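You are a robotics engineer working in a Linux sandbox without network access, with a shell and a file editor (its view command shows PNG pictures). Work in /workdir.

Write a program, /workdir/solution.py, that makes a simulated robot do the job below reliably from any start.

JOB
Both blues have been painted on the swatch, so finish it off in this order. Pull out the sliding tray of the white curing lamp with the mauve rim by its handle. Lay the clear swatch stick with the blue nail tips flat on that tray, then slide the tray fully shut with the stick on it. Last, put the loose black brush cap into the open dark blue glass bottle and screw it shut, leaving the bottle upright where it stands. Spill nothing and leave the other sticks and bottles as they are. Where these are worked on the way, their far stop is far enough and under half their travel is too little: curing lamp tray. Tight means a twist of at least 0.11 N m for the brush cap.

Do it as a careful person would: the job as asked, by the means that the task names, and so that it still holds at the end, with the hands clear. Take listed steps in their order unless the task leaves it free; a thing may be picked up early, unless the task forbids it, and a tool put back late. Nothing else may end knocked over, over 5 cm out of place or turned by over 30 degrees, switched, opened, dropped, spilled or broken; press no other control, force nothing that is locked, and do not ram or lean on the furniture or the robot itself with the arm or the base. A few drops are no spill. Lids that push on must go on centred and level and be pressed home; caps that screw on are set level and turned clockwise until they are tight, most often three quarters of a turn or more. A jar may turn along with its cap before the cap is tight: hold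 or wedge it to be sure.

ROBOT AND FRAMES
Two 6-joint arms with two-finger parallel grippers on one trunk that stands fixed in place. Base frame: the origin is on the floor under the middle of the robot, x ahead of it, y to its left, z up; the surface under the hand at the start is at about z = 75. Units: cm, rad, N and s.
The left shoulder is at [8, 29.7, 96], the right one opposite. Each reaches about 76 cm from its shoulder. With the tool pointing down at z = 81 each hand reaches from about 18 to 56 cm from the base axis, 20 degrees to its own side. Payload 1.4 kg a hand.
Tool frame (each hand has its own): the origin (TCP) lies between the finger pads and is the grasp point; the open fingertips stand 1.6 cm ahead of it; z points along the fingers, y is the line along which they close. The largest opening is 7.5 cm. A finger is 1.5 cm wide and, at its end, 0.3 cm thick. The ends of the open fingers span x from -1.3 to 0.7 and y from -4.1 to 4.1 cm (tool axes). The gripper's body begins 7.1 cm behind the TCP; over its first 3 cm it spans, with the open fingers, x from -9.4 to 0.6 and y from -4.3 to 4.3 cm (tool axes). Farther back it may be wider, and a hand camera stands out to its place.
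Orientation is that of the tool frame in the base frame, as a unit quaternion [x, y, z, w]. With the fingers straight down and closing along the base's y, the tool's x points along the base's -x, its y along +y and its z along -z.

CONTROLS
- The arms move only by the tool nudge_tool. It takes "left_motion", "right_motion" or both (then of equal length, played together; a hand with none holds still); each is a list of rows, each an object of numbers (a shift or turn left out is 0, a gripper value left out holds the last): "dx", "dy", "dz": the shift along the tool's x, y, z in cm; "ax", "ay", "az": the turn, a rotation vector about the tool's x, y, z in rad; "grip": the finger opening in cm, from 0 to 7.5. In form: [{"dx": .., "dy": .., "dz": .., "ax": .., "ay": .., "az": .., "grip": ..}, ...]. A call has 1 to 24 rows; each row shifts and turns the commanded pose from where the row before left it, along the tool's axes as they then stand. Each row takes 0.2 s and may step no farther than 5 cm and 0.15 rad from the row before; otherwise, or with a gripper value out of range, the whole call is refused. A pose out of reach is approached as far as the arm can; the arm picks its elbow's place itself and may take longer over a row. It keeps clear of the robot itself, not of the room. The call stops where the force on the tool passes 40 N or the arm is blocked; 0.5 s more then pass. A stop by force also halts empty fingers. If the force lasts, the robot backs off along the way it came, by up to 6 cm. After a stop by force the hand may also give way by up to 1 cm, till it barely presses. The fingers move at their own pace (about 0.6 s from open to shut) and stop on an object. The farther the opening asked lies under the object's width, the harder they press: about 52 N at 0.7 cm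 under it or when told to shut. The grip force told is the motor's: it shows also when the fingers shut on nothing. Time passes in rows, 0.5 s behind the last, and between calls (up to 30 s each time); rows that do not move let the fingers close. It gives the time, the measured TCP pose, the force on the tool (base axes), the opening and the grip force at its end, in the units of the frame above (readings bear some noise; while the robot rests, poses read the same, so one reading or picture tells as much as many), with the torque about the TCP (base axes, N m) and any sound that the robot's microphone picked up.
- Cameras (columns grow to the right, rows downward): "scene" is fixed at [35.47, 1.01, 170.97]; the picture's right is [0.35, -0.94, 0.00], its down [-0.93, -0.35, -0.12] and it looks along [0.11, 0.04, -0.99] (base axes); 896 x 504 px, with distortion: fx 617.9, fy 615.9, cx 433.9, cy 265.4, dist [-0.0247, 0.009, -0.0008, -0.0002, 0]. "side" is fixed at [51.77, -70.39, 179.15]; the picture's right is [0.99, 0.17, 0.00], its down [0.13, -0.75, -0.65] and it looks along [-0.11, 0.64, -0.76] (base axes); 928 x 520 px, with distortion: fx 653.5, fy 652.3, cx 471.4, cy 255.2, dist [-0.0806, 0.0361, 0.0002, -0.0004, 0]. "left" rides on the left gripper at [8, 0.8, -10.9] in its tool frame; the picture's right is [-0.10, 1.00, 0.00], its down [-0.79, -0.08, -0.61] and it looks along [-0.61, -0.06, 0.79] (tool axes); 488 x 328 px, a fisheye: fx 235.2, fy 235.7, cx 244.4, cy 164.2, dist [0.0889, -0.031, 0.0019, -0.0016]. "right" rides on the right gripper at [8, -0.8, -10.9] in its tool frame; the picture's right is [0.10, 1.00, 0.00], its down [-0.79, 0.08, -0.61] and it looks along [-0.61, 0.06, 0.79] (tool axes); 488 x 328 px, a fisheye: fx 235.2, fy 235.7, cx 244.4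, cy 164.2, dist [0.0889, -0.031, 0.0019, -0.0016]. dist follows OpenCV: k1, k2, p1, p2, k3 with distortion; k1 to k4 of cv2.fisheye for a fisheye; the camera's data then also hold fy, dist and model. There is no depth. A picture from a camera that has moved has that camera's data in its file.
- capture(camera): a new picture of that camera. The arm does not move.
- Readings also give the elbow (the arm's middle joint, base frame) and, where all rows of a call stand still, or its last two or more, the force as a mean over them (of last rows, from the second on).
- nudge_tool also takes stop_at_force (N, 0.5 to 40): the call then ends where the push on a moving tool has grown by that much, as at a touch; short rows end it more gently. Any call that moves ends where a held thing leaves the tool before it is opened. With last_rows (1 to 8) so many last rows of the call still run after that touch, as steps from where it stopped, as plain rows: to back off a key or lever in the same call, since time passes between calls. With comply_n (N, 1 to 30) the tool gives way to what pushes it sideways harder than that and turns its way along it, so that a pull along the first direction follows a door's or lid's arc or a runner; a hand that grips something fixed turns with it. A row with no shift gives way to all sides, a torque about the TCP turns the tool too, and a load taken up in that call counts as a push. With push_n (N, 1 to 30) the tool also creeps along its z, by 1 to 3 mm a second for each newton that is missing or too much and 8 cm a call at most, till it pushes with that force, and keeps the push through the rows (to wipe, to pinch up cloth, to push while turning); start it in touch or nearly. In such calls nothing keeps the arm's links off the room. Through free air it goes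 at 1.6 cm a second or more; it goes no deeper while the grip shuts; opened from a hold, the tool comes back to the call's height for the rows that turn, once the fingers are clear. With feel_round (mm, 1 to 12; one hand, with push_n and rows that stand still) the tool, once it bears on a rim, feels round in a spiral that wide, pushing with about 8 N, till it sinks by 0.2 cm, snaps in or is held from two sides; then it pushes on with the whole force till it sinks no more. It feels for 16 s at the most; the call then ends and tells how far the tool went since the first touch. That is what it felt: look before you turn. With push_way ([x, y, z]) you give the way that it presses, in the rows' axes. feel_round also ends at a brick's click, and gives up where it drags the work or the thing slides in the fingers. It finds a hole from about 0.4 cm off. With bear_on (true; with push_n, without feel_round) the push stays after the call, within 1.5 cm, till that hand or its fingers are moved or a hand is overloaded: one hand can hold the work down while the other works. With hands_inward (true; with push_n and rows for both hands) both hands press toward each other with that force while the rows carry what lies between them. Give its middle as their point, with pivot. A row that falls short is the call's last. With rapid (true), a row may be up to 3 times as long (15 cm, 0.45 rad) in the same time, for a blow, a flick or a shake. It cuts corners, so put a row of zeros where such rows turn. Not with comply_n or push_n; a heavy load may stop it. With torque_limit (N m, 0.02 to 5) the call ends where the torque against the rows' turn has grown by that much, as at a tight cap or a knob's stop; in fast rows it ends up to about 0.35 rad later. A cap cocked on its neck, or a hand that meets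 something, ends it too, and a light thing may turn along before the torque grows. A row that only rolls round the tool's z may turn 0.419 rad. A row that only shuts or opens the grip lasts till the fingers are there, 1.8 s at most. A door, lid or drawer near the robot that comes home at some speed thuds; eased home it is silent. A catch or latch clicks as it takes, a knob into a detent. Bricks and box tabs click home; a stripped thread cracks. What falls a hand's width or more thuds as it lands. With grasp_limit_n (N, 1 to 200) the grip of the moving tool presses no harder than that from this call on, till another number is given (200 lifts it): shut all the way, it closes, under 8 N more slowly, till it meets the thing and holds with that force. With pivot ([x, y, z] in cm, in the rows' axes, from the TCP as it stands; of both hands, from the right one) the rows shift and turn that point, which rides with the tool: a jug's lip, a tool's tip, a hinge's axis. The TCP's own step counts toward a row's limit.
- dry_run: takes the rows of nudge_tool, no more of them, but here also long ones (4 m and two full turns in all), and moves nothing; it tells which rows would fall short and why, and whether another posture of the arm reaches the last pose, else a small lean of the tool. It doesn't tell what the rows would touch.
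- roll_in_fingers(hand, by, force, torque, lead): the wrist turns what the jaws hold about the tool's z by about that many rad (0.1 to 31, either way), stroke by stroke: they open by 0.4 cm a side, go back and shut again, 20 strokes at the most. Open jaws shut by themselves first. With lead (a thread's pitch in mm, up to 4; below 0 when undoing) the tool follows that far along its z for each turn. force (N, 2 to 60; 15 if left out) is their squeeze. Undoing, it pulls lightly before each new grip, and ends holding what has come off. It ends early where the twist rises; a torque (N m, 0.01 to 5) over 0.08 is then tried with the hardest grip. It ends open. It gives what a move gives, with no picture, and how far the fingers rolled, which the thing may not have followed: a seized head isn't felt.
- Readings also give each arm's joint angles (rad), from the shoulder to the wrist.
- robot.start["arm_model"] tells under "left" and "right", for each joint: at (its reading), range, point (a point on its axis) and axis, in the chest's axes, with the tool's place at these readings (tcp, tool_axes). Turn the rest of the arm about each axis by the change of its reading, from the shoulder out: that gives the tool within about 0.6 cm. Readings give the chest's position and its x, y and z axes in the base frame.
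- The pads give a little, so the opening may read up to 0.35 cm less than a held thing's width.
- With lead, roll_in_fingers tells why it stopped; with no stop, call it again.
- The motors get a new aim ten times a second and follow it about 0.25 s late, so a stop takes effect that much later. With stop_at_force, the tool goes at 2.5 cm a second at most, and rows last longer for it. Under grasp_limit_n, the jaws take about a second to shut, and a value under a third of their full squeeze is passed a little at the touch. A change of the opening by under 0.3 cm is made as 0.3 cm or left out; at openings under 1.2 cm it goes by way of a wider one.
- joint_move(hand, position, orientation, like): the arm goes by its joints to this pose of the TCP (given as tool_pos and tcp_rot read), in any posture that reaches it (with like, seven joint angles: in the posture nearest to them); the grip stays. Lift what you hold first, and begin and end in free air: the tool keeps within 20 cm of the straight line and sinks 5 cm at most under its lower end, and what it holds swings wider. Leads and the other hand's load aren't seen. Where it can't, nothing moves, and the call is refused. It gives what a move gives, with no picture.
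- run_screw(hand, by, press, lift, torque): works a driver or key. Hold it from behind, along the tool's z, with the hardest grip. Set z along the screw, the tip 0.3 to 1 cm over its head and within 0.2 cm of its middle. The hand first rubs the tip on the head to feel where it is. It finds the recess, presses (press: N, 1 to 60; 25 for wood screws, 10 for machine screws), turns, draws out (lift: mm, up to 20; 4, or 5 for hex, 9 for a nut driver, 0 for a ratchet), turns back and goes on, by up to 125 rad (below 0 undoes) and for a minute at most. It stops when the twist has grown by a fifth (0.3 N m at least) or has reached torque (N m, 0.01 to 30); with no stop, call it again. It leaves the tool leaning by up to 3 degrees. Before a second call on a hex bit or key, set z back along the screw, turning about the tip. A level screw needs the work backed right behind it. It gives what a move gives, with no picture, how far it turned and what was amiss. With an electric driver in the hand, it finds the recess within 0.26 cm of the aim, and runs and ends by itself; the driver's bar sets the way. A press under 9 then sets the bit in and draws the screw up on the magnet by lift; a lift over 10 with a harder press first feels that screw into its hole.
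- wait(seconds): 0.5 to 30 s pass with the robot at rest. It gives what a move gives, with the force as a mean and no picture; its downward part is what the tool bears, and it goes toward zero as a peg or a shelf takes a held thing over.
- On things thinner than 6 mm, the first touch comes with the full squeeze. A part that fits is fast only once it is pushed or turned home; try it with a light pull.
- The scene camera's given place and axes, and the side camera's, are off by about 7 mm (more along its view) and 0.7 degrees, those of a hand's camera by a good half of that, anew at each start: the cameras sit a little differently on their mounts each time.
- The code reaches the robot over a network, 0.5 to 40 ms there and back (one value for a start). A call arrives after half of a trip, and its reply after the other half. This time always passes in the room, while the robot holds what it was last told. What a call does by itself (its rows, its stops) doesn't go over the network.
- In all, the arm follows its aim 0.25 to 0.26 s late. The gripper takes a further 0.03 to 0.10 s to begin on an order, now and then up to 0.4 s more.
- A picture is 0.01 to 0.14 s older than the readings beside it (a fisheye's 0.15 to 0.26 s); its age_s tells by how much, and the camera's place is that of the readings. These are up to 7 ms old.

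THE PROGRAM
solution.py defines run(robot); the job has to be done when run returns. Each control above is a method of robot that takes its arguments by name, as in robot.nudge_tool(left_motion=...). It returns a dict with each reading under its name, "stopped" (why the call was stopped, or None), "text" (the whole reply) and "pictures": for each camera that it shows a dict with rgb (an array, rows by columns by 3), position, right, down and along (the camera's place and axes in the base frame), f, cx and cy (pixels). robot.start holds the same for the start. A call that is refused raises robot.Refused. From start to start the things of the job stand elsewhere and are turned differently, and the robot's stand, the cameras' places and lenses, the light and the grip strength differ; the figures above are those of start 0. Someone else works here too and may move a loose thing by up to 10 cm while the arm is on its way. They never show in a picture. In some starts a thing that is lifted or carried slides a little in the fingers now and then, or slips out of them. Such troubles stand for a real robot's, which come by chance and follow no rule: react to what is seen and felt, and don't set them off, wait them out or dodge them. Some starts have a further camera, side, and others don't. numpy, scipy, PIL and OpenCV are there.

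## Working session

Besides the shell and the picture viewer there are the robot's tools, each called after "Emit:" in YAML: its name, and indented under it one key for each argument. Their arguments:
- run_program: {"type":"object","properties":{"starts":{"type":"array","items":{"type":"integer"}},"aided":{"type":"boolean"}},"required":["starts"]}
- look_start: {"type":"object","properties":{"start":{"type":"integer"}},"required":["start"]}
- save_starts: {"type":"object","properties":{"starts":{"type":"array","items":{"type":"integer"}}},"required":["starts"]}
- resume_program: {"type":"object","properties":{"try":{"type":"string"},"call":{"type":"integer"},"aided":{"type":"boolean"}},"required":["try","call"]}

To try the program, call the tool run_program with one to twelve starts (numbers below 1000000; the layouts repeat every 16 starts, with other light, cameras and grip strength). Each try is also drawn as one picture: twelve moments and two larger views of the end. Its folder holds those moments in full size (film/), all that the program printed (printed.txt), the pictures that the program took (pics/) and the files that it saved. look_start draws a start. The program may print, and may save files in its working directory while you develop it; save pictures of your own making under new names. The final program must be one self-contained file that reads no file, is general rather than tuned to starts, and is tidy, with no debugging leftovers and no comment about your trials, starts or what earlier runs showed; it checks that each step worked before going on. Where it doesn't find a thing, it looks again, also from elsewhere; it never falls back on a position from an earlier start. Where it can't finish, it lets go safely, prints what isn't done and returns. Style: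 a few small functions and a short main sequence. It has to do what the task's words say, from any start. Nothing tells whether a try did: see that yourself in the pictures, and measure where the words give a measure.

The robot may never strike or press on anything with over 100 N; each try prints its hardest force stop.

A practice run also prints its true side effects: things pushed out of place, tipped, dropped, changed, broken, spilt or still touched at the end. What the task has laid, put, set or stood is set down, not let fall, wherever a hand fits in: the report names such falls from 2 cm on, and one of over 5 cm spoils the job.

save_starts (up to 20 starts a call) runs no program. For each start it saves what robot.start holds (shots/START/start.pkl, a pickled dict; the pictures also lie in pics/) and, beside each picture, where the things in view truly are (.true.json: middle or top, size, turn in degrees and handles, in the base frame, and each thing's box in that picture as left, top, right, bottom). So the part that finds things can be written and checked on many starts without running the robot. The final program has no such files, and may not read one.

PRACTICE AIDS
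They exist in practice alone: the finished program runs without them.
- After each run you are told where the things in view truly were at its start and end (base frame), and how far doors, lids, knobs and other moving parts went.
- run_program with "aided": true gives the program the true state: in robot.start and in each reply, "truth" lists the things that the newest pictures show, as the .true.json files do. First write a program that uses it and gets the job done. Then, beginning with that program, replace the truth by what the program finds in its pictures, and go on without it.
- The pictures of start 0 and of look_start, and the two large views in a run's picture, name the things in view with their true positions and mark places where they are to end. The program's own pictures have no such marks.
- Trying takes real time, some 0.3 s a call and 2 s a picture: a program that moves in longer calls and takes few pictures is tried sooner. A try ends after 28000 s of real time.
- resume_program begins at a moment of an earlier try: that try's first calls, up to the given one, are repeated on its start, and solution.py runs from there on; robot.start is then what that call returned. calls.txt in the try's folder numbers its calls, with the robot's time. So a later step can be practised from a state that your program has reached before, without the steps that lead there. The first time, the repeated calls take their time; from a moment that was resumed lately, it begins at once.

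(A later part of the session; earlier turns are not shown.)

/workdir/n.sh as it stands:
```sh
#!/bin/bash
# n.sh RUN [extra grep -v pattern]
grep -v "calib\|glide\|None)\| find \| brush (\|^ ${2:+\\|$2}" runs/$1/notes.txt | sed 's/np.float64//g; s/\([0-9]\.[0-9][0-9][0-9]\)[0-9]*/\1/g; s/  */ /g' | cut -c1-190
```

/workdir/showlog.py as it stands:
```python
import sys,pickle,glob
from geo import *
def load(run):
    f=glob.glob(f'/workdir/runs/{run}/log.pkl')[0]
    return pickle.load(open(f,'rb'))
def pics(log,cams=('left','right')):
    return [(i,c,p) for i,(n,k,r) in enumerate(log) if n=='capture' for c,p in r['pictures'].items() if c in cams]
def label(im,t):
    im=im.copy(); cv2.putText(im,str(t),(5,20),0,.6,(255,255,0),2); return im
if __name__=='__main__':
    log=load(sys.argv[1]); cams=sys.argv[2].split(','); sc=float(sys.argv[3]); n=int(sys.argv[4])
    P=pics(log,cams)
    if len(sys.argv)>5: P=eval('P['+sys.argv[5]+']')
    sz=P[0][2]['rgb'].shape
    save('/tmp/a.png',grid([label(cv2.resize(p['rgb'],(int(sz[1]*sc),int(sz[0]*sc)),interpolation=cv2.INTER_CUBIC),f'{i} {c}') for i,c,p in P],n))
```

Emit:
run_program:
  starts: [37,100,102,103,104,105,107,109]
  aided: true

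```text
start 37: the program ran to its end; ended at 760 s after 591 calls; force stops 0; side effects: none; picture: runs/036_start37/film.png
truly, at the start (base frame, cm): curing lamp tray middle [70.7, 4.5, 76.2], slid to 0.0 (shut 0.0, open 12.5); blue swatch stick middle [28.2, 13.2, 75.2], turned 93.0 degrees; curing lamp bed top [72.0, 4.5, 76.2], turned -90.0 degrees; blue polish bottle middle [31.5, -14.3, 77.6], turned -42.0 degrees; brush cap middle [41.7, -20.2, 75.9], turned -90.0 degrees; yellow swatch stick middle [59.5, -12.4, 75.3], turned 179.0 degrees; brush cap middle [57.8, -32.4, 76.0], turned -47.0 degrees; green swatch stick middle [58.1, -36.3, 75.3], turned -177.0 degrees; practice tip stick middle [51.3, 30.3, 75.2], turned -90.0 degrees; practice tip stick middle [54.4, 30.2, 75.2], turned -92.0 degrees; ninety-nine second button middle [67.5, 0.9, 84.3], slid to -0.0 (shut 0.0, open 0.2); blue gel bottle middle [65.4, -33.9, 77.7], turned -4.0 degrees; practice tip stick middle [57.5, 29.0, 75.2], turned -89.0 degrees; flowered work mat middle [65.8, -33.0, 75.1], turned -90.0 degrees; sixty second button middle [67.5, 4.5, 84.3], slid to -0.0 (shut 0.0, open 0.2); thirty second button middle [67.5, 8.1, 84.3], slid to -0.0 (shut 0.0, open 0.2)
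truly, at the end (base frame, cm): curing lamp tray middle [70.0, 4.7, 76.2], slid to -0.0 (shut 0.0, open 12.5); blue swatch stick middle [70.3, 5.0, 76.4], turned 131.0 degrees; curing lamp bed top [71.3, 4.7, 76.2], turned -90.0 degrees; blue polish bottle middle [31.9, -13.2, 77.6], turned -53.0 degrees; brush cap middle [31.9, -13.2, 79.2], turned -28.0 degrees; practice tip stick middle [51.3, 30.3, 75.2], turned -90.0 degrees; brush cap middle [57.8, -32.4, 76.0], turned -47.0 degrees; practice tip stick middle [54.4, 30.2, 75.2], turned -92.0 degrees; pink swatch stick middle [57.8, -47.2, 75.3], turned -179.0 degrees; green swatch stick middle [58.1, -36.3, 75.3], turned -177.0 degrees; practice tip stick middle [57.5, 29.0, 75.2], turned -89.0 degrees; spray bottle middle [61.6, 67.0, 100.5], turned -160.0 degrees; lint-free wipe middle [55.6, -61.6, 75.0], its own corners [[52.2, -58.7, 75.0], [52.8, -64.9, 75.0], [59.0, -64.5, 75.0], [58.4, -58.3, 75.0]], 100% lying open; brush cap middle [68.1, -39.6, 79.3], turned -117.0 degrees; blue gel bottle middle [65.4, -33.9, 77.7], turned -4.0 degrees; lint-free wipe middle [53.9, -69.1, 75.0], its own corners [[51.1, -65.6, 75.0], [50.5, -71.8, 75.1], [56.7, -72.6, 75.0], [57.3, -66.4, 75.1]], 100% lying open
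truly, parts that move: curing lamp tray slides from 0 (shut) to 125 (open) mm: 0 at the start, 0 to 113 on the way, -0 at the end; ninety-nine second button slides from 0 (shut) to 2 (open) mm: -0 at the start, -0 to -0 on the way, -0 at the end; sixty second button slides from 0 (shut) to 2 (open) mm: -0 at the start, -0 to -0 on the way, -0 at the end; thirty second button slides from 0 (shut) to 2 (open) mm: -0 at the start, -0 to -0 on the way, -0 at the end; dryer fan turns from 0 (shut) to 360 (open) degrees: -0 at the start, -0 to -0 on the way, -0 at the end; dryer switch turns from -12 (shut) to 12 (open) degrees: -12 at the start, -12 to -12 on the way, -12 at the end
Done.

start 100: the program ran to its end; ended at 776 s after 626 calls; force stops 0; side effects: none; picture: runs/036_start100/film.png
truly, at the start (base frame, cm): curing lamp tray middle [70.7, 9.5, 76.2], slid to 0.0 (shut 0.0, open 12.5); blue swatch stick middle [34.0, 10.5, 75.2], turned 149.0 degrees; curing lamp bed top [72.0, 9.5, 76.2], turned -90.0 degrees; blue polish bottle middle [31.8, -7.5, 77.6], turned 12.0 degrees; brush cap middle [41.7, -15.2, 75.9], turned -90.0 degrees; yellow swatch stick middle [59.5, -7.4, 75.3], turned 179.0 degrees; brush cap middle [57.8, -27.4, 76.0], turned -47.0 degrees; practice tip stick middle [51.3, 35.3, 75.2], turned -90.0 degrees; thirty second button middle [67.5, 13.1, 84.3], slid to -0.0 (shut 0.0, open 0.2); sixty second button middle [67.5, 9.5, 84.3], slid to -0.0 (shut 0.0, open 0.2); practice tip stick middle [54.4, 35.2, 75.2], turned -92.0 degrees; ninety-nine second button middle [67.5, 5.9, 84.3], slid to -0.0 (shut 0.0, open 0.2); green swatch stick middle [58.1, -31.3, 75.3], turned -177.0 degrees; practice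 tip stick middle [57.5, 34.0, 75.2], turned -89.0 degrees; blue gel bottle middle [65.4, -28.9, 77.7], turned -4.0 degrees; dryer fan middle [67.6, 32.5, 83.2], turned to -0.0 degrees (shut 0.0, open 360.0)
truly, at the end (base frame, cm): curing lamp tray middle [70.6, 9.2, 76.2], slid to -0.0 (shut 0.0, open 12.5); blue swatch stick middle [71.4, 9.3, 76.4], turned 129.0 degrees; curing lamp bed top [71.9, 9.2, 76.2], turned -91.0 degrees; blue polish bottle middle [32.2, -6.8, 77.6], turned 10.0 degrees; practice tip stick middle [51.3, 35.3, 75.2], turned -90.0 degrees; practice tip stick middle [54.4, 35.2, 75.2], turned -92.0 degrees; pink swatch stick middle [57.8, -42.2, 75.3], turned -179.0 degrees; orange swatch stick middle [58.2, -45.3, 75.3], turned 178.0 degrees; purple swatch stick middle [57.6, -48.5, 75.3], turned -178.0 degrees; brush cap middle [57.8, -27.4, 76.0], turned -47.0 degrees; practice tip stick middle [57.5, 34.0, 75.2], turned -89.0 degrees; green swatch stick middle [58.1, -31.3, 75.3], turned -177.0 degrees; brush cap middle [32.2, -6.8, 79.2], turned -3.0 degrees; lint-free wipe middle [55.6, -56.6, 75.0], its own corners [[52.2, -53.7, 75.0], [52.8, -59.9, 75.0], [59.0, -59.5, 75.0], [58.4, -53.3, 75.0]], 100% lying open; lint-free wipe middle [53.9, -64.1, 75.0], its own corners [[51.1, -60.6, 75.0], [50.5, -66.8, 75.1], [56.7, -67.6, 75.0], [57.3, -61.4, 75.1]], 100% lying open; dryer fan middle [67.6, 32.5, 83.2], turned to -0.0 degrees (shut 0.0, open 360.0)
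truly, parts that move: curing lamp tray slides from 0 (shut) to 125 (open) mm: 0 at the start, 0 to 123 on the way, -0 at the end; thirty second button slides from 0 (shut) to 2 (open) mm: -0 at the start, -0 to -0 on the way, -0 at the end; sixty second button slides from 0 (shut) to 2 (open) mm: -0 at the start, -0 to -0 on the way, -0 at the end; ninety-nine second button slides from 0 (shut) to 2 (open) mm: -0 at the start, -0 to -0 on the way, -0 at the end; dryer fan turns from 0 (shut) to 360 (open) degrees: -0 at the start, -0 to -0 on the way, -0 at the end; dryer switch turns from -12 (shut) to 12 (open) degrees: -12 at the start, -12 to -12 on the way, -12 at the end
open_tray: the lamp can't be held
Done.

start 102: the program ran to its end; ended at 499 s after 385 calls; force stops 0; side effects: polish blue/cap is still touched; picture: runs/036_start102/film.png
truly, at the start (base frame, cm): curing lamp tray middle [70.7, 14.5, 76.2], slid to 0.0 (shut 0.0, open 12.5); blue swatch stick middle [35.9, 24.7, 75.2], turned 13.0 degrees; curing lamp bed top [72.0, 14.5, 76.2], turned -90.0 degrees; blue polish bottle middle [39.3, -1.8, 77.6], turned -28.0 degrees; brush cap middle [41.7, -10.2, 75.9], turned -90.0 degrees; yellow swatch stick middle [59.5, -2.4, 75.3], turned 179.0 degrees; brush cap middle [57.8, -22.4, 76.0], turned -47.0 degrees; practice tip stick middle [51.3, 40.3, 75.2], turned -90.0 degrees; green swatch stick middle [58.1, -26.3, 75.3], turned -177.0 degrees; thirty second button middle [67.5, 18.1, 84.3], slid to -0.0 (shut 0.0, open 0.2); sixty second button middle [67.5, 14.5, 84.3], slid to -0.0 (shut 0.0, open 0.2); practice tip stick middle [54.4, 40.2, 75.2], turned -92.0 degrees; ninety-nine second button middle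 [67.5, 10.9, 84.3], slid to -0.0 (shut 0.0, open 0.2)
truly, at the end (base frame, cm): curing lamp tray middle [70.4, 15.0, 76.2], slid to -0.0 (shut 0.0, open 12.5); blue swatch stick middle [71.1, 14.9, 76.4], turned -49.0 degrees; blue polish bottle middle [39.3, -1.8, 77.6], turned -28.0 degrees; brush cap middle [43.6, -3.2, 83.6], turned 162.0 degrees; yellow swatch stick middle [59.5, -2.4, 75.3], turned 179.0 degrees; brush cap middle [57.8, -22.4, 76.0], turned -47.0 degrees; ninety-nine second button middle [67.2, 11.4, 84.3], slid to -0.0 (shut 0.0, open 0.2); green swatch stick middle [58.1, -26.3, 75.3], turned -177.0 degrees; sixty second button middle [67.2, 15.0, 84.3], slid to -0.0 (shut 0.0, open 0.2); blue gel bottle middle [65.4, -23.9, 77.7], turned -4.0 degrees; thirty second button middle [67.2, 18.6, 84.3], slid to -0.0 (shut 0.0, open 0.2); flowered work mat middle [65.8, -23.0, 75.1], turned -90.0 degrees; brush cap middle [72.5, -17.4, 79.3], turned -102.0 degrees; brush cap middle [76.5, -4.5, 79.3], turned -102.0 degrees; pink gel bottle middle [72.5, -17.4, 77.7], turned -102.0 degrees; orange gel bottle middle [76.5, -4.5, 77.7], turned -102.0 degrees
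truly, parts that move: curing lamp tray slides from 0 (shut) to 125 (open) mm: 0 at the start, 0 to 114.6 on the way, -0 at the end; thirty second button slides from 0 (shut) to 2 (open) mm: -0 at the start, -0 to -0 on the way, -0 at the end; sixty second button slides from 0 (shut) to 2 (open) mm: -0 at the start, -0 to -0 on the way, -0 at the end; ninety-nine second button slides from 0 (shut) to 2 (open) mm: -0 at the start, -0 to -0 on the way, -0 at the end; dryer fan turns from 0 (shut) to 360 (open) degrees: -0 at the start, -0 to -0 on the way, -0 at the end; dryer switch turns from -12 (shut) to 12 (open) degrees: -12 at the start, -12 to -12 on the way, -12 at the end
seat_cap: the right arm can't reach there
seat_cap: the right arm can't reach there
seat_cap: the right arm can't reach there
seat_cap: the right arm can't reach there
park: the right arm can't reach there
park: the right arm can't reach there
park: the right arm can't reach there
park: the right arm can't reach there
Not done: put the cap into the bottle, screw the cap tight

start 103: the program ran to its end; ended at 636 s after 511 calls; force stops 0; side effects: none; picture: runs/036_start103/film.png
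truly, at the start (base frame, cm): curing lamp tray middle [70.7, 9.5, 76.2], slid to 0.0 (shut 0.0, open 12.5); blue swatch stick middle [38.2, 20.4, 75.2], turned -88.0 degrees; curing lamp bed top [72.0, 9.5, 76.2], turned -90.0 degrees; blue polish bottle middle [36.6, -9.5, 77.6], turned 46.0 degrees; brush cap middle [41.7, -15.2, 75.9], turned -90.0 degrees; practice tip stick middle [51.3, 35.3, 75.2], turned -90.0 degrees; practice tip stick middle [54.4, 35.2, 75.2], turned -92.0 degrees; practice tip stick middle [57.5, 34.0, 75.2], turned -89.0 degrees; thirty second button middle [67.5, 13.1, 84.3], slid to -0.0 (shut 0.0, open 0.2); sixty second button middle [67.5, 9.5, 84.3], slid to -0.0 (shut 0.0, open 0.2); yellow swatch stick middle [59.5, -7.4, 75.3], turned 179.0 degrees; dryer fan middle [67.6, 32.5, 83.2], turned to -0.0 degrees (shut 0.0, open 360.0); brush cap middle [57.8, -27.4, 76.0], turned -47.0 degrees; ninety-nine second button middle [67.5, 5.9, 84.3], slid to -0.0 (shut 0.0, open 0.2); nail dryer middle [68.0, 32.5, 79.9], turned -90.0 degrees; green swatch stick middle [58.1, -31.3, 75.3], turned -177.0 degrees
truly, at the end (base frame, cm): curing lamp tray middle [70.8, 9.5, 76.2], slid to -0.0 (shut 0.0, open 12.5); blue swatch stick middle [71.8, 9.5, 76.4], turned -50.0 degrees; curing lamp bed top [72.1, 9.5, 76.2], turned -90.0 degrees; blue polish bottle middle [37.0, -8.7, 77.6], turned 35.0 degrees; practice tip stick middle [51.3, 35.3, 75.2], turned -90.0 degrees; practice tip stick middle [54.4, 35.2, 75.2], turned -92.0 degrees; pink swatch stick middle [57.8, -42.2, 75.3], turned -179.0 degrees; purple swatch stick middle [57.6, -48.5, 75.3], turned -178.0 degrees; orange swatch stick middle [58.2, -45.3, 75.3],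 turned 178.0 degrees; brush cap middle [57.8, -27.4, 76.0], turned -47.0 degrees; brush cap middle [37.0, -8.7, 79.2], turned -11.0 degrees; green swatch stick middle [58.1, -31.3, 75.3], turned -177.0 degrees; practice tip stick middle [57.5, 34.0, 75.2], turned -89.0 degrees; lint-free wipe middle [55.6, -56.6, 75.0], its own corners [[52.2, -53.7, 75.0], [52.8, -59.9, 75.0], [59.0, -59.5, 75.0], [58.4, -53.3, 75.0]], 100% lying open; lint-free wipe middle [53.9, -64.1, 75.0], its own corners [[51.1, -60.6, 75.0], [50.5, -66.8, 75.1], [56.7, -67.6, 75.0], [57.3, -61.4, 75.1]], 100% lying open; dryer fan middle [67.6, 32.5, 83.2], turned to -0.0 degrees (shut 0.0, open 360.0)
truly, parts that move: curing lamp tray slides from 0 (shut) to 125 (open) mm: 0 at the start, 0 to 122.6 on the way, -0 at the end; thirty second button slides from 0 (shut) to 2 (open) mm: -0 at the start, -0 to -0 on the way, -0 at the end; sixty second button slides from 0 (shut) to 2 (open) mm: -0 at the start, -0 to -0 on the way, -0 at the end; dryer fan turns from 0 (shut) to 360 (open) degrees: -0 at the start, -0 to -0 on the way, -0 at the end; ninety-nine second button slides from 0 (shut) to 2 (open) mm: -0 at the start, -0 to -0 on the way, -0 at the end; dryer switch turns from -12 (shut) to 12 (open) degrees: -12 at the start, -12 to -12 on the way, -12 at the end
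Done.

start 104: the program ran to its end; ended at 979 s after 814 calls; force stops 0; side effects: none; picture: runs/036_start104/film.png
truly, at the start (base frame, cm): curing lamp tray middle [65.7, 9.5, 76.2], slid to 0.0 (shut 0.0, open 12.5); blue swatch stick middle [25.8, 4.0, 75.2], turned -41.0 degrees; blue polish bottle middle [32.8, -10.2, 77.6], turned -151.0 degrees; brush cap middle [36.7, -15.2, 75.9], turned -90.0 degrees; yellow swatch stick middle [54.5, -7.4, 75.3], turned 179.0 degrees; brush cap middle [52.8, -27.4, 76.0], turned -47.0 degrees; green swatch stick middle [53.1, -31.3, 75.3], turned -177.0 degrees; practice tip stick middle [46.3, 35.3, 75.2], turned -90.0 degrees; ninety-nine second button middle [62.5, 5.9, 84.3], slid to -0.0 (shut 0.0, open 0.2); practice tip stick middle [49.4, 35.2, 75.2], turned -92.0 degrees; blue gel bottle middle [60.4, -28.9, 77.7], turned -4.0 degrees; sixty second button middle [62.5, 9.5, 84.3], slid to -0.0 (shut 0.0, open 0.2); flowered work mat middle [60.8, -28.0, 75.1], turned -90.0 degrees; spray bottle middle [56.6, 72.0, 100.5], turned -160.0 degrees; brush cap middle [67.5, -22.4, 79.3], turned -102.0 degrees; practice tip stick middle [52.5, 34.0, 75.2], turned -89.0 degrees
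truly, at the end (base frame, cm): curing lamp tray middle [65.6, 9.5, 76.2], slid to -0.0 (shut 0.0, open 12.5); blue swatch stick middle [66.5, 9.5, 76.4], turned -50.0 degrees; curing lamp bed top [66.9, 9.5, 76.2], turned -91.0 degrees; blue polish bottle middle [32.8, -10.2, 77.6], turned -151.0 degrees; practice tip stick middle [46.3, 35.3, 75.2], turned -90.0 degrees; practice tip stick middle [49.4, 35.2, 75.2], turned -92.0 degrees; pink swatch stick middle [52.8, -42.2, 75.3], turned -179.0 degrees; orange swatch stick middle [53.2, -45.3, 75.3], turned 178.0 degrees; purple swatch stick middle [52.6, -48.5, 75.3], turned -178.0 degrees; brush cap middle [52.8, -27.4, 76.0], turned -47.0 degrees; practice tip stick middle [52.5, 34.0, 75.2], turned -89.0 degrees; green swatch stick middle [53.1, -31.3, 75.3], turned -177.0 degrees; lint-free wipe middle [50.6, -56.6, 75.0], its own corners [[47.2, -53.7, 75.0], [47.8, -59.8, 75.0], [54.0, -59.5, 75.0], [53.4, -53.3, 75.0]], 100% lying open; brush cap middle [40.6, -14.4, 75.9], turned -90.0 degrees; lint-free wipe middle [48.9, -64.1, 75.0], its own corners [[46.1, -60.6, 75.0], [45.5, -66.8, 75.1], [51.7, -67.6, 75.0], [52.3, -61.4, 75.1]], 100% lying open; dryer fan middle [62.6, 32.5, 83.2], turned to -0.0 degrees (shut 0.0, open 360.0)
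truly, parts that move: curing lamp tray slides from 0 (shut) to 125 (open) mm: 0 at the start, 0 to 121.4 on the way, -0 at the end; ninety-nine second button slides from 0 (shut) to 2 (open) mm: -0 at the start, -0 to -0 on the way, -0 at the end; sixty second button slides from 0 (shut) to 2 (open) mm: -0 at the start, -0 to -0 on the way, -0 at the end; dryer fan turns from 0 (shut) to 360 (open) degrees: -0 at the start, -0 to -0 on the way, -0 at the end; thirty second button slides from 0 (shut) to 2 (open) mm: -0 at the start, -0 to -0 on the way, -0 at the end; dryer switch turns from -12 (shut) to 12 (open) degrees: -12 at the start, -12 to -12 on the way, -12 at the end
seat_cap: the cap can't be taken the right way round
seat_cap: the cap can't be taken the right way round
seat_cap: the cap can't be taken the right way round
seat_cap: the cap can't be taken the right way round
Not done: put the cap into the bottle, screw the cap tight

start 105: the program ran to its end; ended at 773 s after 610 calls; force stops 0; side effects: none; picture: runs/036_start105/film.png
truly, at the start (base frame, cm): curing lamp tray middle [65.7, 9.5, 76.2], slid to 0.0 (shut 0.0, open 12.5); blue swatch stick middle [23.9, 11.5, 75.2], turned 34.0 degrees; curing lamp bed top [67.0, 9.5, 76.2], turned -90.0 degrees; blue polish bottle middle [35.9, -10.5, 77.6], turned -10.0 degrees; brush cap middle [36.7, -15.2, 75.9], turned -90.0 degrees; practice tip stick middle [46.3, 35.3, 75.2], turned -90.0 degrees; thirty second button middle [62.5, 13.1, 84.3], slid to -0.0 (shut 0.0, open 0.2); sixty second button middle [62.5, 9.5, 84.3], slid to -0.0 (shut 0.0, open 0.2); yellow swatch stick middle [54.5, -7.4, 75.3], turned 179.0 degrees; ninety-nine second button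 middle [62.5, 5.9, 84.3], slid to -0.0 (shut 0.0, open 0.2); practice tip stick middle [49.4, 35.2, 75.2], turned -92.0 degrees; practice tip stick middle [52.5, 34.0, 75.2], turned -89.0 degrees; brush cap middle [52.8, -27.4, 76.0], turned -47.0 degrees; dryer fan middle [62.6, 32.5, 83.2], turned to -0.0 degrees (shut 0.0, open 360.0); green swatch stick middle [53.1, -31.3, 75.3], turned -177.0 degrees; nail dryer middle [63.0, 32.5, 79.9], turned -90.0 degrees
truly, at the end (base frame, cm): curing lamp tray middle [65.7, 9.5, 76.2], slid to 0.0 (shut 0.0, open 12.5); blue swatch stick middle [66.3, 9.5, 76.4], turned 131.0 degrees; curing lamp bed top [67.0, 9.5, 76.2], turned -90.0 degrees; blue polish bottle middle [36.1, -10.0, 77.6], turned -7.0 degrees; practice tip stick middle [46.3, 35.3, 75.2], turned -90.0 degrees; practice tip stick middle [49.4, 35.2, 75.2], turned -92.0 degrees; pink swatch stick middle [52.8, -42.2, 75.3], turned -179.0 degrees; orange swatch stick middle [53.2, -45.3, 75.3], turned 178.0 degrees; purple swatch stick middle [52.6, -48.5, 75.3], turned -178.0 degrees; brush cap middle [52.8, -27.4, 76.0], turned -47.0 degrees; lint-free wipe middle [50.6, -56.6, 75.0], its own corners [[47.2, -53.7, 75.0], [47.8, -59.9, 75.0], [54.0, -59.5, 75.0], [53.4, -53.3, 75.0]], 100% lying open; green swatch stick middle [53.1, -31.3, 75.3], turned -177.0 degrees; practice tip stick middle [52.5, 34.0, 75.2], turned -89.0 degrees; brush cap middle [36.1, -10.0, 79.2], turned -27.0 degrees; lint-free wipe middle [48.9, -64.1, 75.0], its own corners [[46.1, -60.6, 75.0], [45.5, -66.8, 75.1], [51.7, -67.6, 75.0], [52.3, -61.4, 75.1]], 100% lying open; dryer fan middle [62.6, 32.5, 83.2], turned to -0.0 degrees (shut 0.0, open 360.0)
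truly, parts that move: curing lamp tray slides from 0 (shut) to 125 (open) mm: 0 at the start, 0 to 124.7 on the way, 0 at the end; thirty second button slides from 0 (shut) to 2 (open) mm: -0 at the start, -0 to -0 on the way, -0 at the end; sixty second button slides from 0 (shut) to 2 (open) mm: -0 at the start, -0 to -0 on the way, -0 at the end; ninety-nine second button slides from 0 (shut) to 2 (open) mm: -0 at the start, -0 to -0 on the way, -0 at the end; dryer fan turns from 0 (shut) to 360 (open) degrees: -0 at the start, -0 to -0 on the way, -0 at the end; dryer switch turns from -12 (shut) to 12 (open) degrees: -12 at the start, -12 to -12 on the way, -12 at the end; cleanser dispenser lid turns from 0 (shut) to 125 (open) degrees: 0 at the start, 0 to 0 on the way, 0 at the end
Done.

start 107: the program ran to its end; ended at 880 s after 721 calls; force stops 1, the hardest at 40 N; side effects: none; picture: runs/036_start107/film.png
truly, at the start (base frame, cm): curing lamp tray middle [65.7, 4.5, 76.2], slid to 0.0 (shut 0.0, open 12.5); blue swatch stick middle [38.9, 11.0, 75.2], turned 16.0 degrees; curing lamp bed top [67.0, 4.5, 76.2], turned -90.0 degrees; blue polish bottle middle [30.9, -24.7, 77.6], turned -100.0 degrees; brush cap middle [36.7, -20.2, 75.9], turned -90.0 degrees; brush cap middle [52.8, -32.4, 76.0], turned -47.0 degrees; green swatch stick middle [53.1, -36.3, 75.3], turned -177.0 degrees; yellow swatch stick middle [54.5, -12.4, 75.3], turned 179.0 degrees; practice tip stick middle [46.3, 30.3, 75.2], turned -90.0 degrees; thirty second button middle [62.5, 8.1, 84.3], slid to -0.0 (shut 0.0, open 0.2); practice tip stick middle [49.4, 30.2, 75.2], turned -92.0 degrees; sixty second button middle [62.5, 4.5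, 84.3], slid to -0.0 (shut 0.0, open 0.2); ninety-nine second button middle [62.5, 0.9, 84.3], slid to -0.0 (shut 0.0, open 0.2); practice tip stick middle [52.5, 29.0, 75.2], turned -89.0 degrees; blue gel bottle middle [60.4, -33.9, 77.7], turned -4.0 degrees; flowered work mat middle [60.8, -33.0, 75.1], turned -90.0 degrees
truly, at the end (base frame, cm): curing lamp tray middle [65.6, 4.6, 76.2], slid to -0.0 (shut 0.0, open 12.5); blue swatch stick middle [66.0, 4.8, 76.4], turned -50.0 degrees; curing lamp bed top [66.8, 4.6, 76.2], turned -90.0 degrees; blue polish bottle middle [31.2, -24.7, 77.6], turned -96.0 degrees; brush cap middle [31.2, -24.7, 79.2], turned -11.0 degrees; practice tip stick middle [46.3, 30.3, 75.2], turned -90.0 degrees; practice tip stick middle [49.4, 30.2, 75.2], turned -92.0 degrees; brush cap middle [52.8, -32.4, 76.0], turned -47.0 degrees; pink swatch stick middle [52.8, -47.2, 75.3], turned -179.0 degrees; green swatch stick middle [53.1, -36.3, 75.3], turned -177.0 degrees; orange swatch stick middle [53.1, -50.3, 75.3], turned 178.0 degrees; practice tip stick middle [52.5, 29.0, 75.2], turned -89.0 degrees; purple swatch stick middle [52.5, -53.5, 75.3], turned -178.0 degrees; spray bottle middle [56.6, 67.0, 100.5], turned -160.0 degrees; lint-free wipe middle [50.6, -61.6, 75.0], its own corners [[47.2, -58.7, 75.0], [47.8, -64.9, 75.0], [54.0, -64.5, 75.0], [53.4, -58.3, 75.0]], 100% lying open; brush cap middle [63.1, -39.6, 79.3], turned -117.0 degrees
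truly, parts that move: curing lamp tray slides from 0 (shut) to 125 (open) mm: 0 at the start, 0 to 116 on the way, -0 at the end; thirty second button slides from 0 (shut) to 2 (open) mm: -0 at the start, -0 to -0 on the way, -0 at the end; sixty second button slides from 0 (shut) to 2 (open) mm: -0 at the start, -0 to -0 on the way, -0 at the end; ninety-nine second button slides from 0 (shut) to 2 (open) mm: -0 at the start, -0 to -0 on the way, -0 at the end; dryer fan turns from 0 (shut) to 360 (open) degrees: -0 at the start, -0 to -0 on the way, -0 at the end; dryer switch turns from -12 (shut) to 12 (open) degrees: -12 at the start, -12 to -12 on the way, -12 at the end
open_tray: the left arm met something on its way
open_tray: the lamp can't be held
open_tray: the lamp can't be held
Done.

start 109: the program ran to its end; ended at 844 s after 621 calls; force stops 1, the hardest at 40 N; side effects: none; picture: runs/036_start109/film.png
truly, at the start (base frame, cm): curing lamp tray middle [70.7, 9.5, 76.2], slid to 0.0 (shut 0.0, open 12.5); blue swatch stick middle [44.6, 18.4, 75.2], turned 121.0 degrees; curing lamp bed top [72.0, 9.5, 76.2], turned -90.0 degrees; blue polish bottle middle [37.5, -18.3, 77.6], turned 55.0 degrees; brush cap middle [41.7, -15.2, 75.9], turned -90.0 degrees; yellow swatch stick middle [59.5, -7.4, 75.3], turned 179.0 degrees; brush cap middle [57.8, -27.4, 76.0], turned -47.0 degrees; practice tip stick middle [51.3, 35.3, 75.2], turned -90.0 degrees; green swatch stick middle [58.1, -31.3, 75.3], turned -177.0 degrees; practice tip stick middle [54.4, 35.2, 75.2], turned -92.0 degrees; thirty second button middle [67.5, 13.1, 84.3], slid to -0.0 (shut 0.0, open 0.2); sixty second button middle [67.5, 9.5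, 84.3], slid to -0.0 (shut 0.0, open 0.2); ninety-nine second button middle [67.5, 5.9, 84.3], slid to -0.0 (shut 0.0, open 0.2); practice tip stick middle [57.5, 34.0, 75.2], turned -89.0 degrees; blue gel bottle middle [65.4, -28.9, 77.7], turned -4.0 degrees; flowered work mat middle [65.8, -28.0, 75.1], turned -90.0 degrees
truly, at the end (base frame, cm): curing lamp tray middle [70.7, 9.4, 76.2], slid to -0.0 (shut 0.0, open 12.5); blue swatch stick middle [71.9, 9.5, 76.4], turned 131.0 degrees; curing lamp bed top [72.0, 9.5, 76.2], turned -90.0 degrees; blue polish bottle middle [37.5, -18.3, 77.6], turned 55.0 degrees; practice tip stick middle [51.3, 35.3, 75.2], turned -90.0 degrees; practice tip stick middle [54.4, 35.2, 75.2], turned -92.0 degrees; brush cap middle [41.7, -15.2, 75.9], turned -90.0 degrees; pink swatch stick middle [57.8, -42.2, 75.3], turned -179.0 degrees; purple swatch stick middle [57.6, -48.5, 75.3], turned -178.0 degrees; orange swatch stick middle [58.2, -45.3, 75.3], turned 178.0 degrees; practice tip stick middle [57.5, 34.0, 75.2], turned -89.0 degrees; brush cap middle [57.8, -27.4, 76.0], turned -47.0 degrees; green swatch stick middle [58.1, -31.3, 75.3], turned -177.0 degrees; lint-free wipe middle [53.9, -64.1, 75.0], its own corners [[51.1, -60.6, 75.0], [50.5, -66.8, 75.1], [56.7, -67.6, 75.0], [57.3, -61.4, 75.1]], 100% lying open; dryer fan middle [67.6, 32.5, 83.2], turned to -0.0 degrees (shut 0.0, open 360.0); brush cap middle [68.1, -34.6, 79.3], turned -117.0 degrees
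truly, parts that move: curing lamp tray slides from 0 (shut) to 125 (open) mm: 0 at the start, 0 to 120.7 on the way, -0 at the end; thirty second button slides from 0 (shut) to 2 (open) mm: -0 at the start, -0 to -0 on the way, -0 at the end; sixty second button slides from 0 (shut) to 2 (open) mm: -0 at the start, -0 to -0 on the way, -0 at the end; ninety-nine second button slides from 0 (shut) to 2 (open) mm: -0 at the start, -0 to -0 on the way, -0 at the end; dryer fan turns from 0 (shut) to 360 (open) degrees: -0 at the start, -0 to -0 on the way, -0 at the end; dryer switch turns from -12 (shut) to 12 (open) degrees: -12 at the start, -12 to -12 on the way, -12 at the end
open_tray: the left arm met something on its way
seat_cap: the brush cap doesn't show the same place twice
seat_cap: the brush cap doesn't show the same place twice
seat_cap: the brush cap doesn't show the same place twice
seat_cap: the brush cap doesn't show the same place twice
Not done: put the cap into the bottle, screw the cap tight
```

```bash
cd /workdir; ./s.sh 036 | cut -c1-900
```

```text
036_start100 L4 |0 |48 p-0.25 STOP86:stopped in row 1 (right hand): the arm was blocked; th 94FAILED open_tray the lamp can't be held p-0.13 tray 12.3 lamp 61.6 F7.0/3.1 p12.19 |176 took0.99 took1.43 bed0.00 took0.96 bed0.85 |261 p11.94 317 thud tray -0.0 lamp 61.7 F-8.7/4.8 p-0.04 |337 took1.74 m m d4.8 |425 0.01 0.07 0.06 0.08 0.05 0.05 0.06 0.08 0.06 0.07 0.04 0.12 0.25 0.31 end cap [32.2, -6.8, 79.2] 82.7 0 -3.0 bottle [32.2, -6.8, 77.6] 0 10.0
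036_start102 L6 |0 |48 p-0.13 tray 10.5 lamp 59.9 F7.1/2.8 p10.27 tray 11.5 lamp 59.2 F4.7/1.6 p11.23 |180 took1.04 took1.04 bed0.89 |240 p11.34 294 thud tray -0.0 lamp 61.5 F-9.6/5.3 p-0.38 |320 took1.76 m m STOP376:stopped in row 1 (left hand): the arm was blocked (han 376FAILED seat_cap the right arm can't reach there 377FAILED seat_cap the right arm can't reach there 378FAILED seat_cap the right arm can't reach there 379FAILED seat_cap the right arm can't reach there 380FAILED park the right arm can't reach there 381FAILED park the right arm can't reach there 382FAILED park the right arm can't reach there 383FAILED park the right arm can't reach there end cap [43.6, -3.2, 83.6] 87.3 11 162.0 bottle [39.3, -1.8, 77.6] 0 -28.0
036_start103 L7 |0 |48 p-0.09 tray 12.3 lamp 61.6 F7.0/3.1 p12.03 |128 took0.97 bed0.89 |158 p12.07 tray -0.0 lamp 61.9 F-9.5/5.0 p-0.13 |234 took1.75 m m d4.6 |322 0.02 0.05 0.05 0.05 0.08 0.05 0.05 0.07 0.16 0.22 0.29 end cap [37.0, -8.7, 79.2] 82.7 0 -11.0 bottle [37.0, -8.7, 77.6] 0 35.0
036_start104 L8 |0 |48 p-0.17 tray 12.1 lamp 56.5 F6.4/3.1 p11.90 |128 took0.99 took0.99 bed0.87 |231 p11.90 tray -0.0 lamp 56.7 F-8.0/5.0 p-0.13 |307 took1.78 took1.82 took1.78 took1.78 430FAILED seat_cap the cap can't be taken the right way round took1.78 took1.78 took1.78 took1.78 556FAILED seat_cap the cap can't be taken the right way round took1.78 took1.78 took1.78 took1.78 682FAILED seat_cap the cap can't be taken the right way round took1.78 took1.78 took1.78 took1.78 808FAILED seat_cap the cap can't be taken the right way round end cap [40.6, -14.4, 75.9] 77.1 91 -90.0 bottle [32.8, -10.2, 77.6] 0 -151.0
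036_start105 L9 |0 |48 p-0.17 tray 12.5 lamp 56.7 F5.4/3.4 p12.11 |128 took0.98 took1.01 bed0.82 |189 p11.93 245 thud tray -0.0 lamp 56.8 F-6.2/4.6 p-0.21 |265 took1.75 took1.75 m m d0.7 d0.7 d0.7 m d0.6 d0.7 d4.9 |423 0.05 0.05 0.07 0.07 0.06 0.05 0.08 0.04 0.05 0.20 0.24 end cap [36.1, -10.0, 79.2] 82.7 0 -27.0 bottle [36.1, -10.0, 77.6] 0 -7.0
036_start107 L11 |0 |48 took1.01 p-0.13 STOP101:stopped in row 4 (left hand): the force on the tool pa 101FAILED open_tray the left arm met something on its way p-0.09 STOP149:stopped in row 1 (right hand): the arm was blocked; th 157FAILED open_tray the lamp can't be held p-0.04 STOP205:stopped in row 1 (right hand): the arm was blocked; th 213FAILED open_tray the lamp can't be held p-0.21 tray 11.6 lamp 56.1 F6.9/3.5 p11.27 |295 took0.98 bed0.89 |325 p11.35 379 thud tray -0.0 lamp 56.6 F-8.4/4.8 p-0.17 |400 took1.79 took1.79 took1.74 m m d4.7 |536 0.07 0.07 0.09 0.06 0.09 0.08 0.09 0.07 0.09 0.26 0.28 end cap [31.2, -24.7, 79.2] 82.7 0 -11.0 bottle [31.2, -24.7, 77.6] 0 -96.0
036_start109 L13 |0 |48 took0.96 p-0.25 STOP93:stopped in row 4 (left hand): the force on the tool pa 93FAILED open_tray the left arm met something on its way p-0.04 tray 12.1 lamp 61.8 F6.2/3.4 p11.78 |175 took0.99 bed0.85 |205 p11.65 tray -0.0 lamp 61.8 F-7.6/4.5 p-0.13 |280 363FAILED seat_cap the brush cap doesn't show the same place twice 447FAILED seat_cap the brush cap doesn't show the same place twice 531FAILED seat_cap the brush cap doesn't show the same place twice 615FAILED seat_cap the brush cap doesn't show the same place twice end cap [41.7, -15.2, 75.9] 77.1 91 -90.0 bottle [37.5, -18.3, 77.6] 0 55.0
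036_start37 L5 |0 |48 p-0.21 tray 11.3 lamp 60.9 F8.2/3.5 p11.07 |128 took1.15 bed0.00 took1.40 bed0.00 took0.97 bed0.82 |207 p10.85 262 thud tray -0.0 lamp 61.1 F-10.4/5.0 p-0.13 |282 took1.73 m m d0.7 d0.6 d2.0 m d0.6 d0.5 d4.8 |404 0.03 0.07 0.03 0.05 0.08 0.03 0.09 0.06 0.06 0.22 0.24 end cap [31.9, -13.2, 79.2] 82.7 0 -28.0 bottle [31.9, -13.2, 77.6] 0 -53.0
```

```bash
cd /workdir && ./n.sh 036_start107 | awk '$1>=48 && $1<=157' | cut -c1-260; sed -n 99,103p runs/036_start107/calls.txt | cut -c1-250; grep "^149 STOP\|^101 STOP" runs/036_start107/notes.txt; grep "bear" runs/036_start107/notes.txt | sed 's/  */ /g' | head -8
```

```text
48 STEP pull out the tray
63 approach swatch stick 0.886 [38.54 10.83 75. 16.5 ] [38.42 10.79 75. 16.5 ]
70 touch [ 0.24 -0.1 0.03] [-1.4 1.3 6.9]
71 took 1.01 22.8 [ 0.31 -0.12 0.04]
74 laid [36.79 18.11 74.89] [ 0.7 -1.1 4.8]
87 sight lamp's rim 0.754 [56.33 4.57 75. 1.5 ]
91 sight tray's handle 0.612 [56.5 4.61 75. 1.5 ]
95 sight tray's handle 0.278 [53.83 0.91 75. -8.5 ]
99 sight tray's handle 0.634 [56.46 4.61 75. 1.5 ]
99 pulled -0.131
101 STOP nudge_tool stopped in row 4 (left hand): the force on the tool passed its limit at 40 N (the readings are from after the stop); the commanded pose is now the measured one
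101 
101 FAILED open_tray the left arm met something on its way
102 TRUE failed cap [36.7, -20.2, 75.9] 77.1 91 -90.0 bottle [30.9, -24.7, 77.6] 0 -100.0
112 sight lamp's rim 0.755 [56.38 4.69 75. 1. ]
116 sight tray's handle 0.629 [56.51 4.65 75. 1.5 ]
120 sight tray's handle 0.292 [53.88 1.09 75. -9. ]
124 sight tray's handle 0.646 [56.47 4.61 75. 1.5 ]
124 pulled -0.087
138 handle 6.55
146 bear [ 0.06 -0.21 -0.14] [-0.16 0.15 -0.23] [-0.8 -0.7 3. ] [-0.01 0.08 -0.06] [0.89 0.32 2.12]
147 bear [ 0.01 -0.19 -0.18] [-0.1 0.37 -0.27] [0.6 0. 6. ] [-0.05 -0.03 0. ] [1.62 0.71 3.66]
148 bear [ 0.1 -0.27 -0.3 ] [-0.02 0.02 -0.38] [-4.3 -0.6 9.1] [-0.02 -0.09 -0.05] [3. 1.2 5.82]
149 STOP nudge_tool stopped in row 1 (right hand): the arm was blocked; the commanded pose is now the measured one
149 
149 bear [ 0.08 -0.08 0.13] [ 0.02 -0.16 -0.07] [ 2.1 -0.2 -1. ] [ 0.09 -0.05 0.02] [-0. 0. -0.]
157 FAILED open_tray the lamp can't be held
99 172.9 s capture
100 174.9 s nudge_tool
101 176.5 s nudge_tool
102 176.5 s capture
103 177.2 s nudge_tool
101 STOP nudge_tool stopped in row 4 (left hand): the force on the tool passed its limit at 40 N (the readings are from after the stop); the commanded pose is now the measured one
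149 STOP nudge_tool stopped in row 1 (right hand): the arm was blocked; the commanded pose is now the measured one
146 bear [ 0.06 -0.21 -0.14] [-0.16 0.15 -0.23] [-0.8 -0.7 3. ] [-0.01 0.08 -0.06] [0.89 0.32 2.12]
147 bear [ 0.01 -0.19 -0.18] [-0.1 0.37 -0.27] [0.6 0. 6. ] [-0.05 -0.03 0. ] [1.62 0.71 3.66]
148 bear [ 0.1 -0.27 -0.3 ] [-0.02 0.02 -0.38] [-4.3 -0.6 9.1] [-0.02 -0.09 -0.05] [3. 1.2 5.82]
149 bear [ 0.08 -0.08 0.13] [ 0.02 -0.16 -0.07] [ 2.1 -0.2 -1. ] [ 0.09 -0.05 0.02] [-0. 0. -0.]
202 bear [-0.08 -0.09 -0.16] [-0.38 0.46 -0.33] [-1.9 -1. 2.6] [-0.02 0.1 0. ] [0.18 0.02 1.33]
203 bear [-0.02 -0.12 -0.23] [-0.4 0.56 -0.58] [-1.8 -0.6 3.9] [0.01 0.07 0. ] [0.99 0.34 2.87]
204 bear [-0.03 0.02 -0.3 ] [-0.3 0.13 -0.43] [-1.5 -0.7 5.2] [ 0.1 -0.09 -0.05] [2.23 1.05 5.12]
205 bear [ 0.05 -0.08 0.08] [ 0.02 -0.07 -0.08] [ 1.8 0.2 -0.4] [ 0.08 -0.09 0.06] [0. 0. 0.]
```

```bash
cd /workdir && ./n.sh 036_start102 | awk '$1>=320 && $1<=377' | cut -c1-400; grep "^376 STOP" runs/036_start102/notes.txt; echo; ./n.sh 036_start104 | awk '$1>=307 && $1<=430' | cut -c1-200; echo;  ./n.sh 036_start109 | awk '$1>=280 && $1<=363' | cut -c1-200; grep " find brush" runs/036_start109/notes.txt | head -3
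```

```text
320 sight tray's handle 0.725 [61.13 15.1 75. 1. ]
320 pulled -0.384
320 STEP put the cap into the bottle
335 approach brush cap 0.819 [ 40.05 -10.17 75. -0.5 ] [ 39.88 -10.17 75. -1. ]
342 touch [ 0.18 0.16 -0.01] [-3.3 -0.6 7.3]
343 took 1.76 13.9 [0.25 0.01 0. ]
348 settle [0.6 0.19 2.83]
349 settle [-1.62 -0.94 -0.63]
350 settle [0.01 0.16 0.86]
355 side -120 22 0 ((-0.289), (2.050), (3.330e-16))
359 side -40 20 -35 ((-0.05), (2.110), (0.010))
359 miss [-0.25 0.17 0.32] offset [-0.25 0.15 2.19] lean -0.400
359 TRUE measured cap [39.1, -1.7, 85.9] 89.4 0 -180.0 bottle [39.3, -1.8, 77.6] 0 -28.0
360 settle [-0.05 -1.11 0.49]
361 settle [ 0.57 -0.4 0.27]
365 side -120 20 40 ((0.339), (0.550), (0.010))
369 side -40 20 -35 ((-0.349), (0.460), (0.020))
369 miss [ 0.55 -0.55 -0.39] offset [ 0.09 -0.53 0.19] lean -0.313
369 TRUE measured cap [38.9, -2.0, 84.3] 87.8 1 -180.0 bottle [39.3, -1.8, 77.6] 0 -28.0
370 settle [-0.2 -0.52 -0.64]
376 STOP nudge_tool stopped in row 1 (left hand): the arm was blocked (hand on the other arm); the commanded pose is now the measured one
376 
376 FAILED seat_cap the right arm can't reach there
377 TRUE failed cap [43.7, -3.3, 83.6] 87.3 12 161.0 bottle [39.3, -1.8, 77.6] 0 -28.0
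377 FAILED seat_cap the right arm can't reach there
376 STOP nudge_tool stopped in row 1 (left hand): the arm was blocked (hand on the other arm); the commanded pose is now the measured one

307 sight tray's handle 0.719 [56.41 9.84 75. 0. ]
307 pulled -0.130
307 STEP put the cap into the bottle
327 approach brush cap 0.771 [ 34.9 -15.12 75. -0.5 ] [ 34.7 -15. 75. -1.5]
334 touch [ 0.24 0.14 -0.1 ] [-1.6 -0.7 6.9]
335 took 1.78 16.9 [ 0.28 0.12 -0.1 ]
338 laid [ 35.58 -15.1 75.1 ] [-5.5 -2.4 5.9]
357 approach brush cap 0.815 [ 35.8 -14.9 75. 0.5] [ 35.72 -14.77 75. -0.5 ]
362 touch [ 1.4 0.57 -0.17] [-1.6 -0.9 7.8]
363 took 1.82 17.8 [ 1.4 0.09 -0.22]
366 laid [ 36.88 -14.98 74.98] [-3. 0.7 5.2]
385 approach brush cap 0.821 [ 35.96 -14.93 75. 2. ] [ 35.84 -14.77 75. -0.5 ]
392 touch [-0.06 -0.03 -0.07] [-4.2 -2.1 6.9]
393 took 1.78 17.0 [ 0.15 0.08 -0.08]
396 laid [ 37.84 -14.55 74.93] [-4.4 -1.9 4.4]
415 approach brush cap 0.808 [ 38.12 -14.5 75. 1. ] [ 37.99 -14.38 75. -0.5 ]
422 touch [ 0.05 0.12 -0.09] [-2.8 -0.7 7.6]
423 took 1.78 18.1 [ 0.15 0.15 -0.06]
426 laid [ 37.86 -14.49 74.93] [-5.2 -0.5 5.1]
430 FAILED seat_cap the cap can't be taken the right way round

280 sight tray's handle 0.655 [61.31 9.59 75. 0. ]
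280 pulled -0.130
280 STEP put the cap into the bottle
343 approach brush cap 0.777 [ 39.45 -15.13 75. -0.5 ] [ 39.71 -15.17 75. 0.5 ]
348 approach brush cap 0.750 [ 39.69 -15.09 75. 0. ] [ 39.45 -15.13 75. -0.5 ]
353 approach brush cap 0.775 [ 39.39 -15.13 75. -0.5 ] [ 39.69 -15.09 75. 0. ]
358 approach brush cap 0.740 [ 39.68 -15.09 75. -0.5 ] [ 39.39 -15.13 75. -0.5 ]
363 approach brush cap 0.785 [ 39.42 -15.13 75. 0. ] [ 39.68 -15.09 75. -0.5 ]
363 FAILED seat_cap the brush cap doesn't show the same place twice
328 find brush cap (0.68, None)
333 find brush cap (0.7470331192016602, array([ 39.71, -15.17,  75.  ,   0.5 ]))
333 find brush cap (0.68, None)
```

```bash
cd /workdir && cat > /tmp/x.py <<'E'
import sys; sys.path.insert(0,'/workdir')
from showlog import *
np.set_printoptions(precision=2,suppress=True,linewidth=170)
log=load('036_start107')
for i in (98,100,101):
    n,k,r=log[i]; print(i,n,len(k.get('left_motion',[])),r['left_tool_pos'],r['left_tcp_rot'],r['left_force'],r['left_joint angles'])
print([ {a:round(b,2) for a,b in row.items()} for row in log[101][1]['left_motion']][:6])
print(log[101][2]['text'][:600])
log=load('036_start102')
for i in range(358,377):
    n,k,r=log[i]
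    if 'left_tool_pos' in r: print(i,n,[x for x in k][:1],r['left_tool_pos'],r['right_tool_pos'],r['right_force'])
E
python3 /tmp/x.py; python3 -c "
import cv2,numpy as np
a=cv2.imread('/workdir/runs/036_start102/film.png'); print(a.shape)"; ls runs/036_start102/film runs/036_start107/film
```

```text
98 wait 0 [53.7, 4.61, 87.55] [0.084, 0.959, -0.04, 0.268] [-5.4, 3.6, -0.5] [0.51, 0.782, 0.0, 1.203, 0.625, 1.714, 0.297]
100 nudge_tool 5 [51.9, 5.06, 85.33] [-0.039, 0.943, -0.002, 0.331] [0.7, 0.1, -0.4] [0.571, 0.686, 0.0, 1.499, 0.375, 1.934, 0.543]
101 nudge_tool 4 [51.46, 5.53, 76.96] [-0.042, 0.943, -0.001, 0.331] [-0.8, -0.2, 1.0] [0.567, 0.824, 0.0, 1.627, 0.11, 1.937, 0.545]
[{'dx': 2.68, 'dy': 0.46, 'dz': 2.66, 'ax': -0.01, 'ay': 0.02, 'az': 0.01}, {'dx': 1.56, 'dy': 0.17, 'dz': 1.77, 'ax': 0.0, 'ay': -0.0, 'az': -0.0}, {'dx': 1.56, 'dy': 0.17, 'dz': 1.77, 'ax': 0.0, 'ay': -0.0, 'az': -0.0}, {'dx': 1.56, 'dy': 0.17, 'dz': 1.77, 'ax': 0.0, 'ay': -0.0, 'az': -0.0}]
time: 176.5
left_tool_pos: [51.46, 5.53, 76.96]
left_tcp_rot: [-0.042, 0.943, -0.001, 0.331]
left_force: [-0.8, -0.2, 1.0]
left_wrist_torque: [-0.15, 0.0, -0.03]
left_opening: 7.45
left_grasp_force: 0.1
left_joint angles: [0.567, 0.824, 0.0, 1.627, 0.11, 1.937, 0.545]
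left_elbow: [23.98, 18.49, 113.91]
right_tool_pos: [27.81, -41.1, 100.5]
right_tcp_rot: [0.028, 0.999, -0.002, -0.04]
right_force: [-0.2, -0.7, -0.3]
right_wrist_torque: [-0.02, -0.01, -0.02]
right_opening: 7.5
right_grasp_force: 0.2
right_joint angles: [-0.389, 0.119, 0.0, 1.618, 1.478, 1.604, -0.333]
right_elbow: [10.8, -31.9, 
358 wait ['seconds'] [25.76, 0.4, 87.52] [39.56, -2.39, 88.33] [-1.3, 1.0, 0.8]
360 nudge_tool ['right_motion'] [25.76, 0.41, 87.52] [39.84, -2.41, 86.69] [0.1, 0.3, 0.8]
361 nudge_tool ['right_motion'] [25.75, 0.41, 87.52] [39.78, -2.48, 86.71] [0.7, 1.0, 1.3]
362 nudge_tool ['left_motion'] [50.26, 4.81, 87.1] [39.97, -2.6, 86.84] [-1.3, -0.1, 1.6]
363 nudge_tool ['left_motion'] [50.27, 4.82, 87.12] [39.96, -2.6, 86.84] [-1.5, 0.1, 0.0]
364 wait ['seconds'] [50.28, 4.82, 87.12] [39.96, -2.59, 86.83] [0.2, -0.2, 1.3]
366 nudge_tool ['left_motion'] [25.85, 0.4, 87.58] [39.38, -2.6, 86.7] [-2.7, 0.1, 0.5]
367 nudge_tool ['left_motion'] [25.84, 0.4, 87.57] [39.39, -2.6, 86.7] [-3.1, -1.3, 0.8]
368 wait ['seconds'] [25.84, 0.4, 87.57] [39.39, -2.6, 86.7] [-4.1, 0.2, 1.4]
370 nudge_tool ['right_motion'] [25.83, 0.41, 87.56] [39.32, -1.9, 87.18] [-0.5, 0.2, 1.8]
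371 nudge_tool ['left_motion'] [41.68, 0.08, 87.79] [43.72, -3.66, 86.18] [21.3, 4.7, -0.3]
372 nudge_tool ['left_motion'] [41.69, 0.08, 87.79] [43.72, -3.65, 86.18] [19.5, 5.3, -1.4]
373 wait ['seconds'] [41.7, 0.09, 87.79] [43.72, -3.64, 86.18] [20.7, 5.5, -1.0]
375 nudge_tool ['left_motion'] [42.36, 0.23, 87.69] [43.86, -3.53, 86.21] [21.8, 7.0, -0.8]
376 nudge_tool ['left_motion'] [41.87, 0.41, 87.94] [44.28, -3.61, 85.94] [1.9, 0.8, -1.1]
(1000, 1280, 3)
runs/036_start102/film:
00_0s.png
01_24s.png
02_62s.png
03_85s.png
04_151s.png
05_176s.png
06_235s.png
07_268s.png
08_354s.png
09_415s.png
10_496s.png
11_499s.png

runs/036_start107/film:
00_0s.png
01_45s.png
02_82s.png
03_156s.png
04_243s.png
05_351s.png
06_446s.png
07_520s.png
08_557s.png
09_655s.png
10_768s.png
11_880s.png
```

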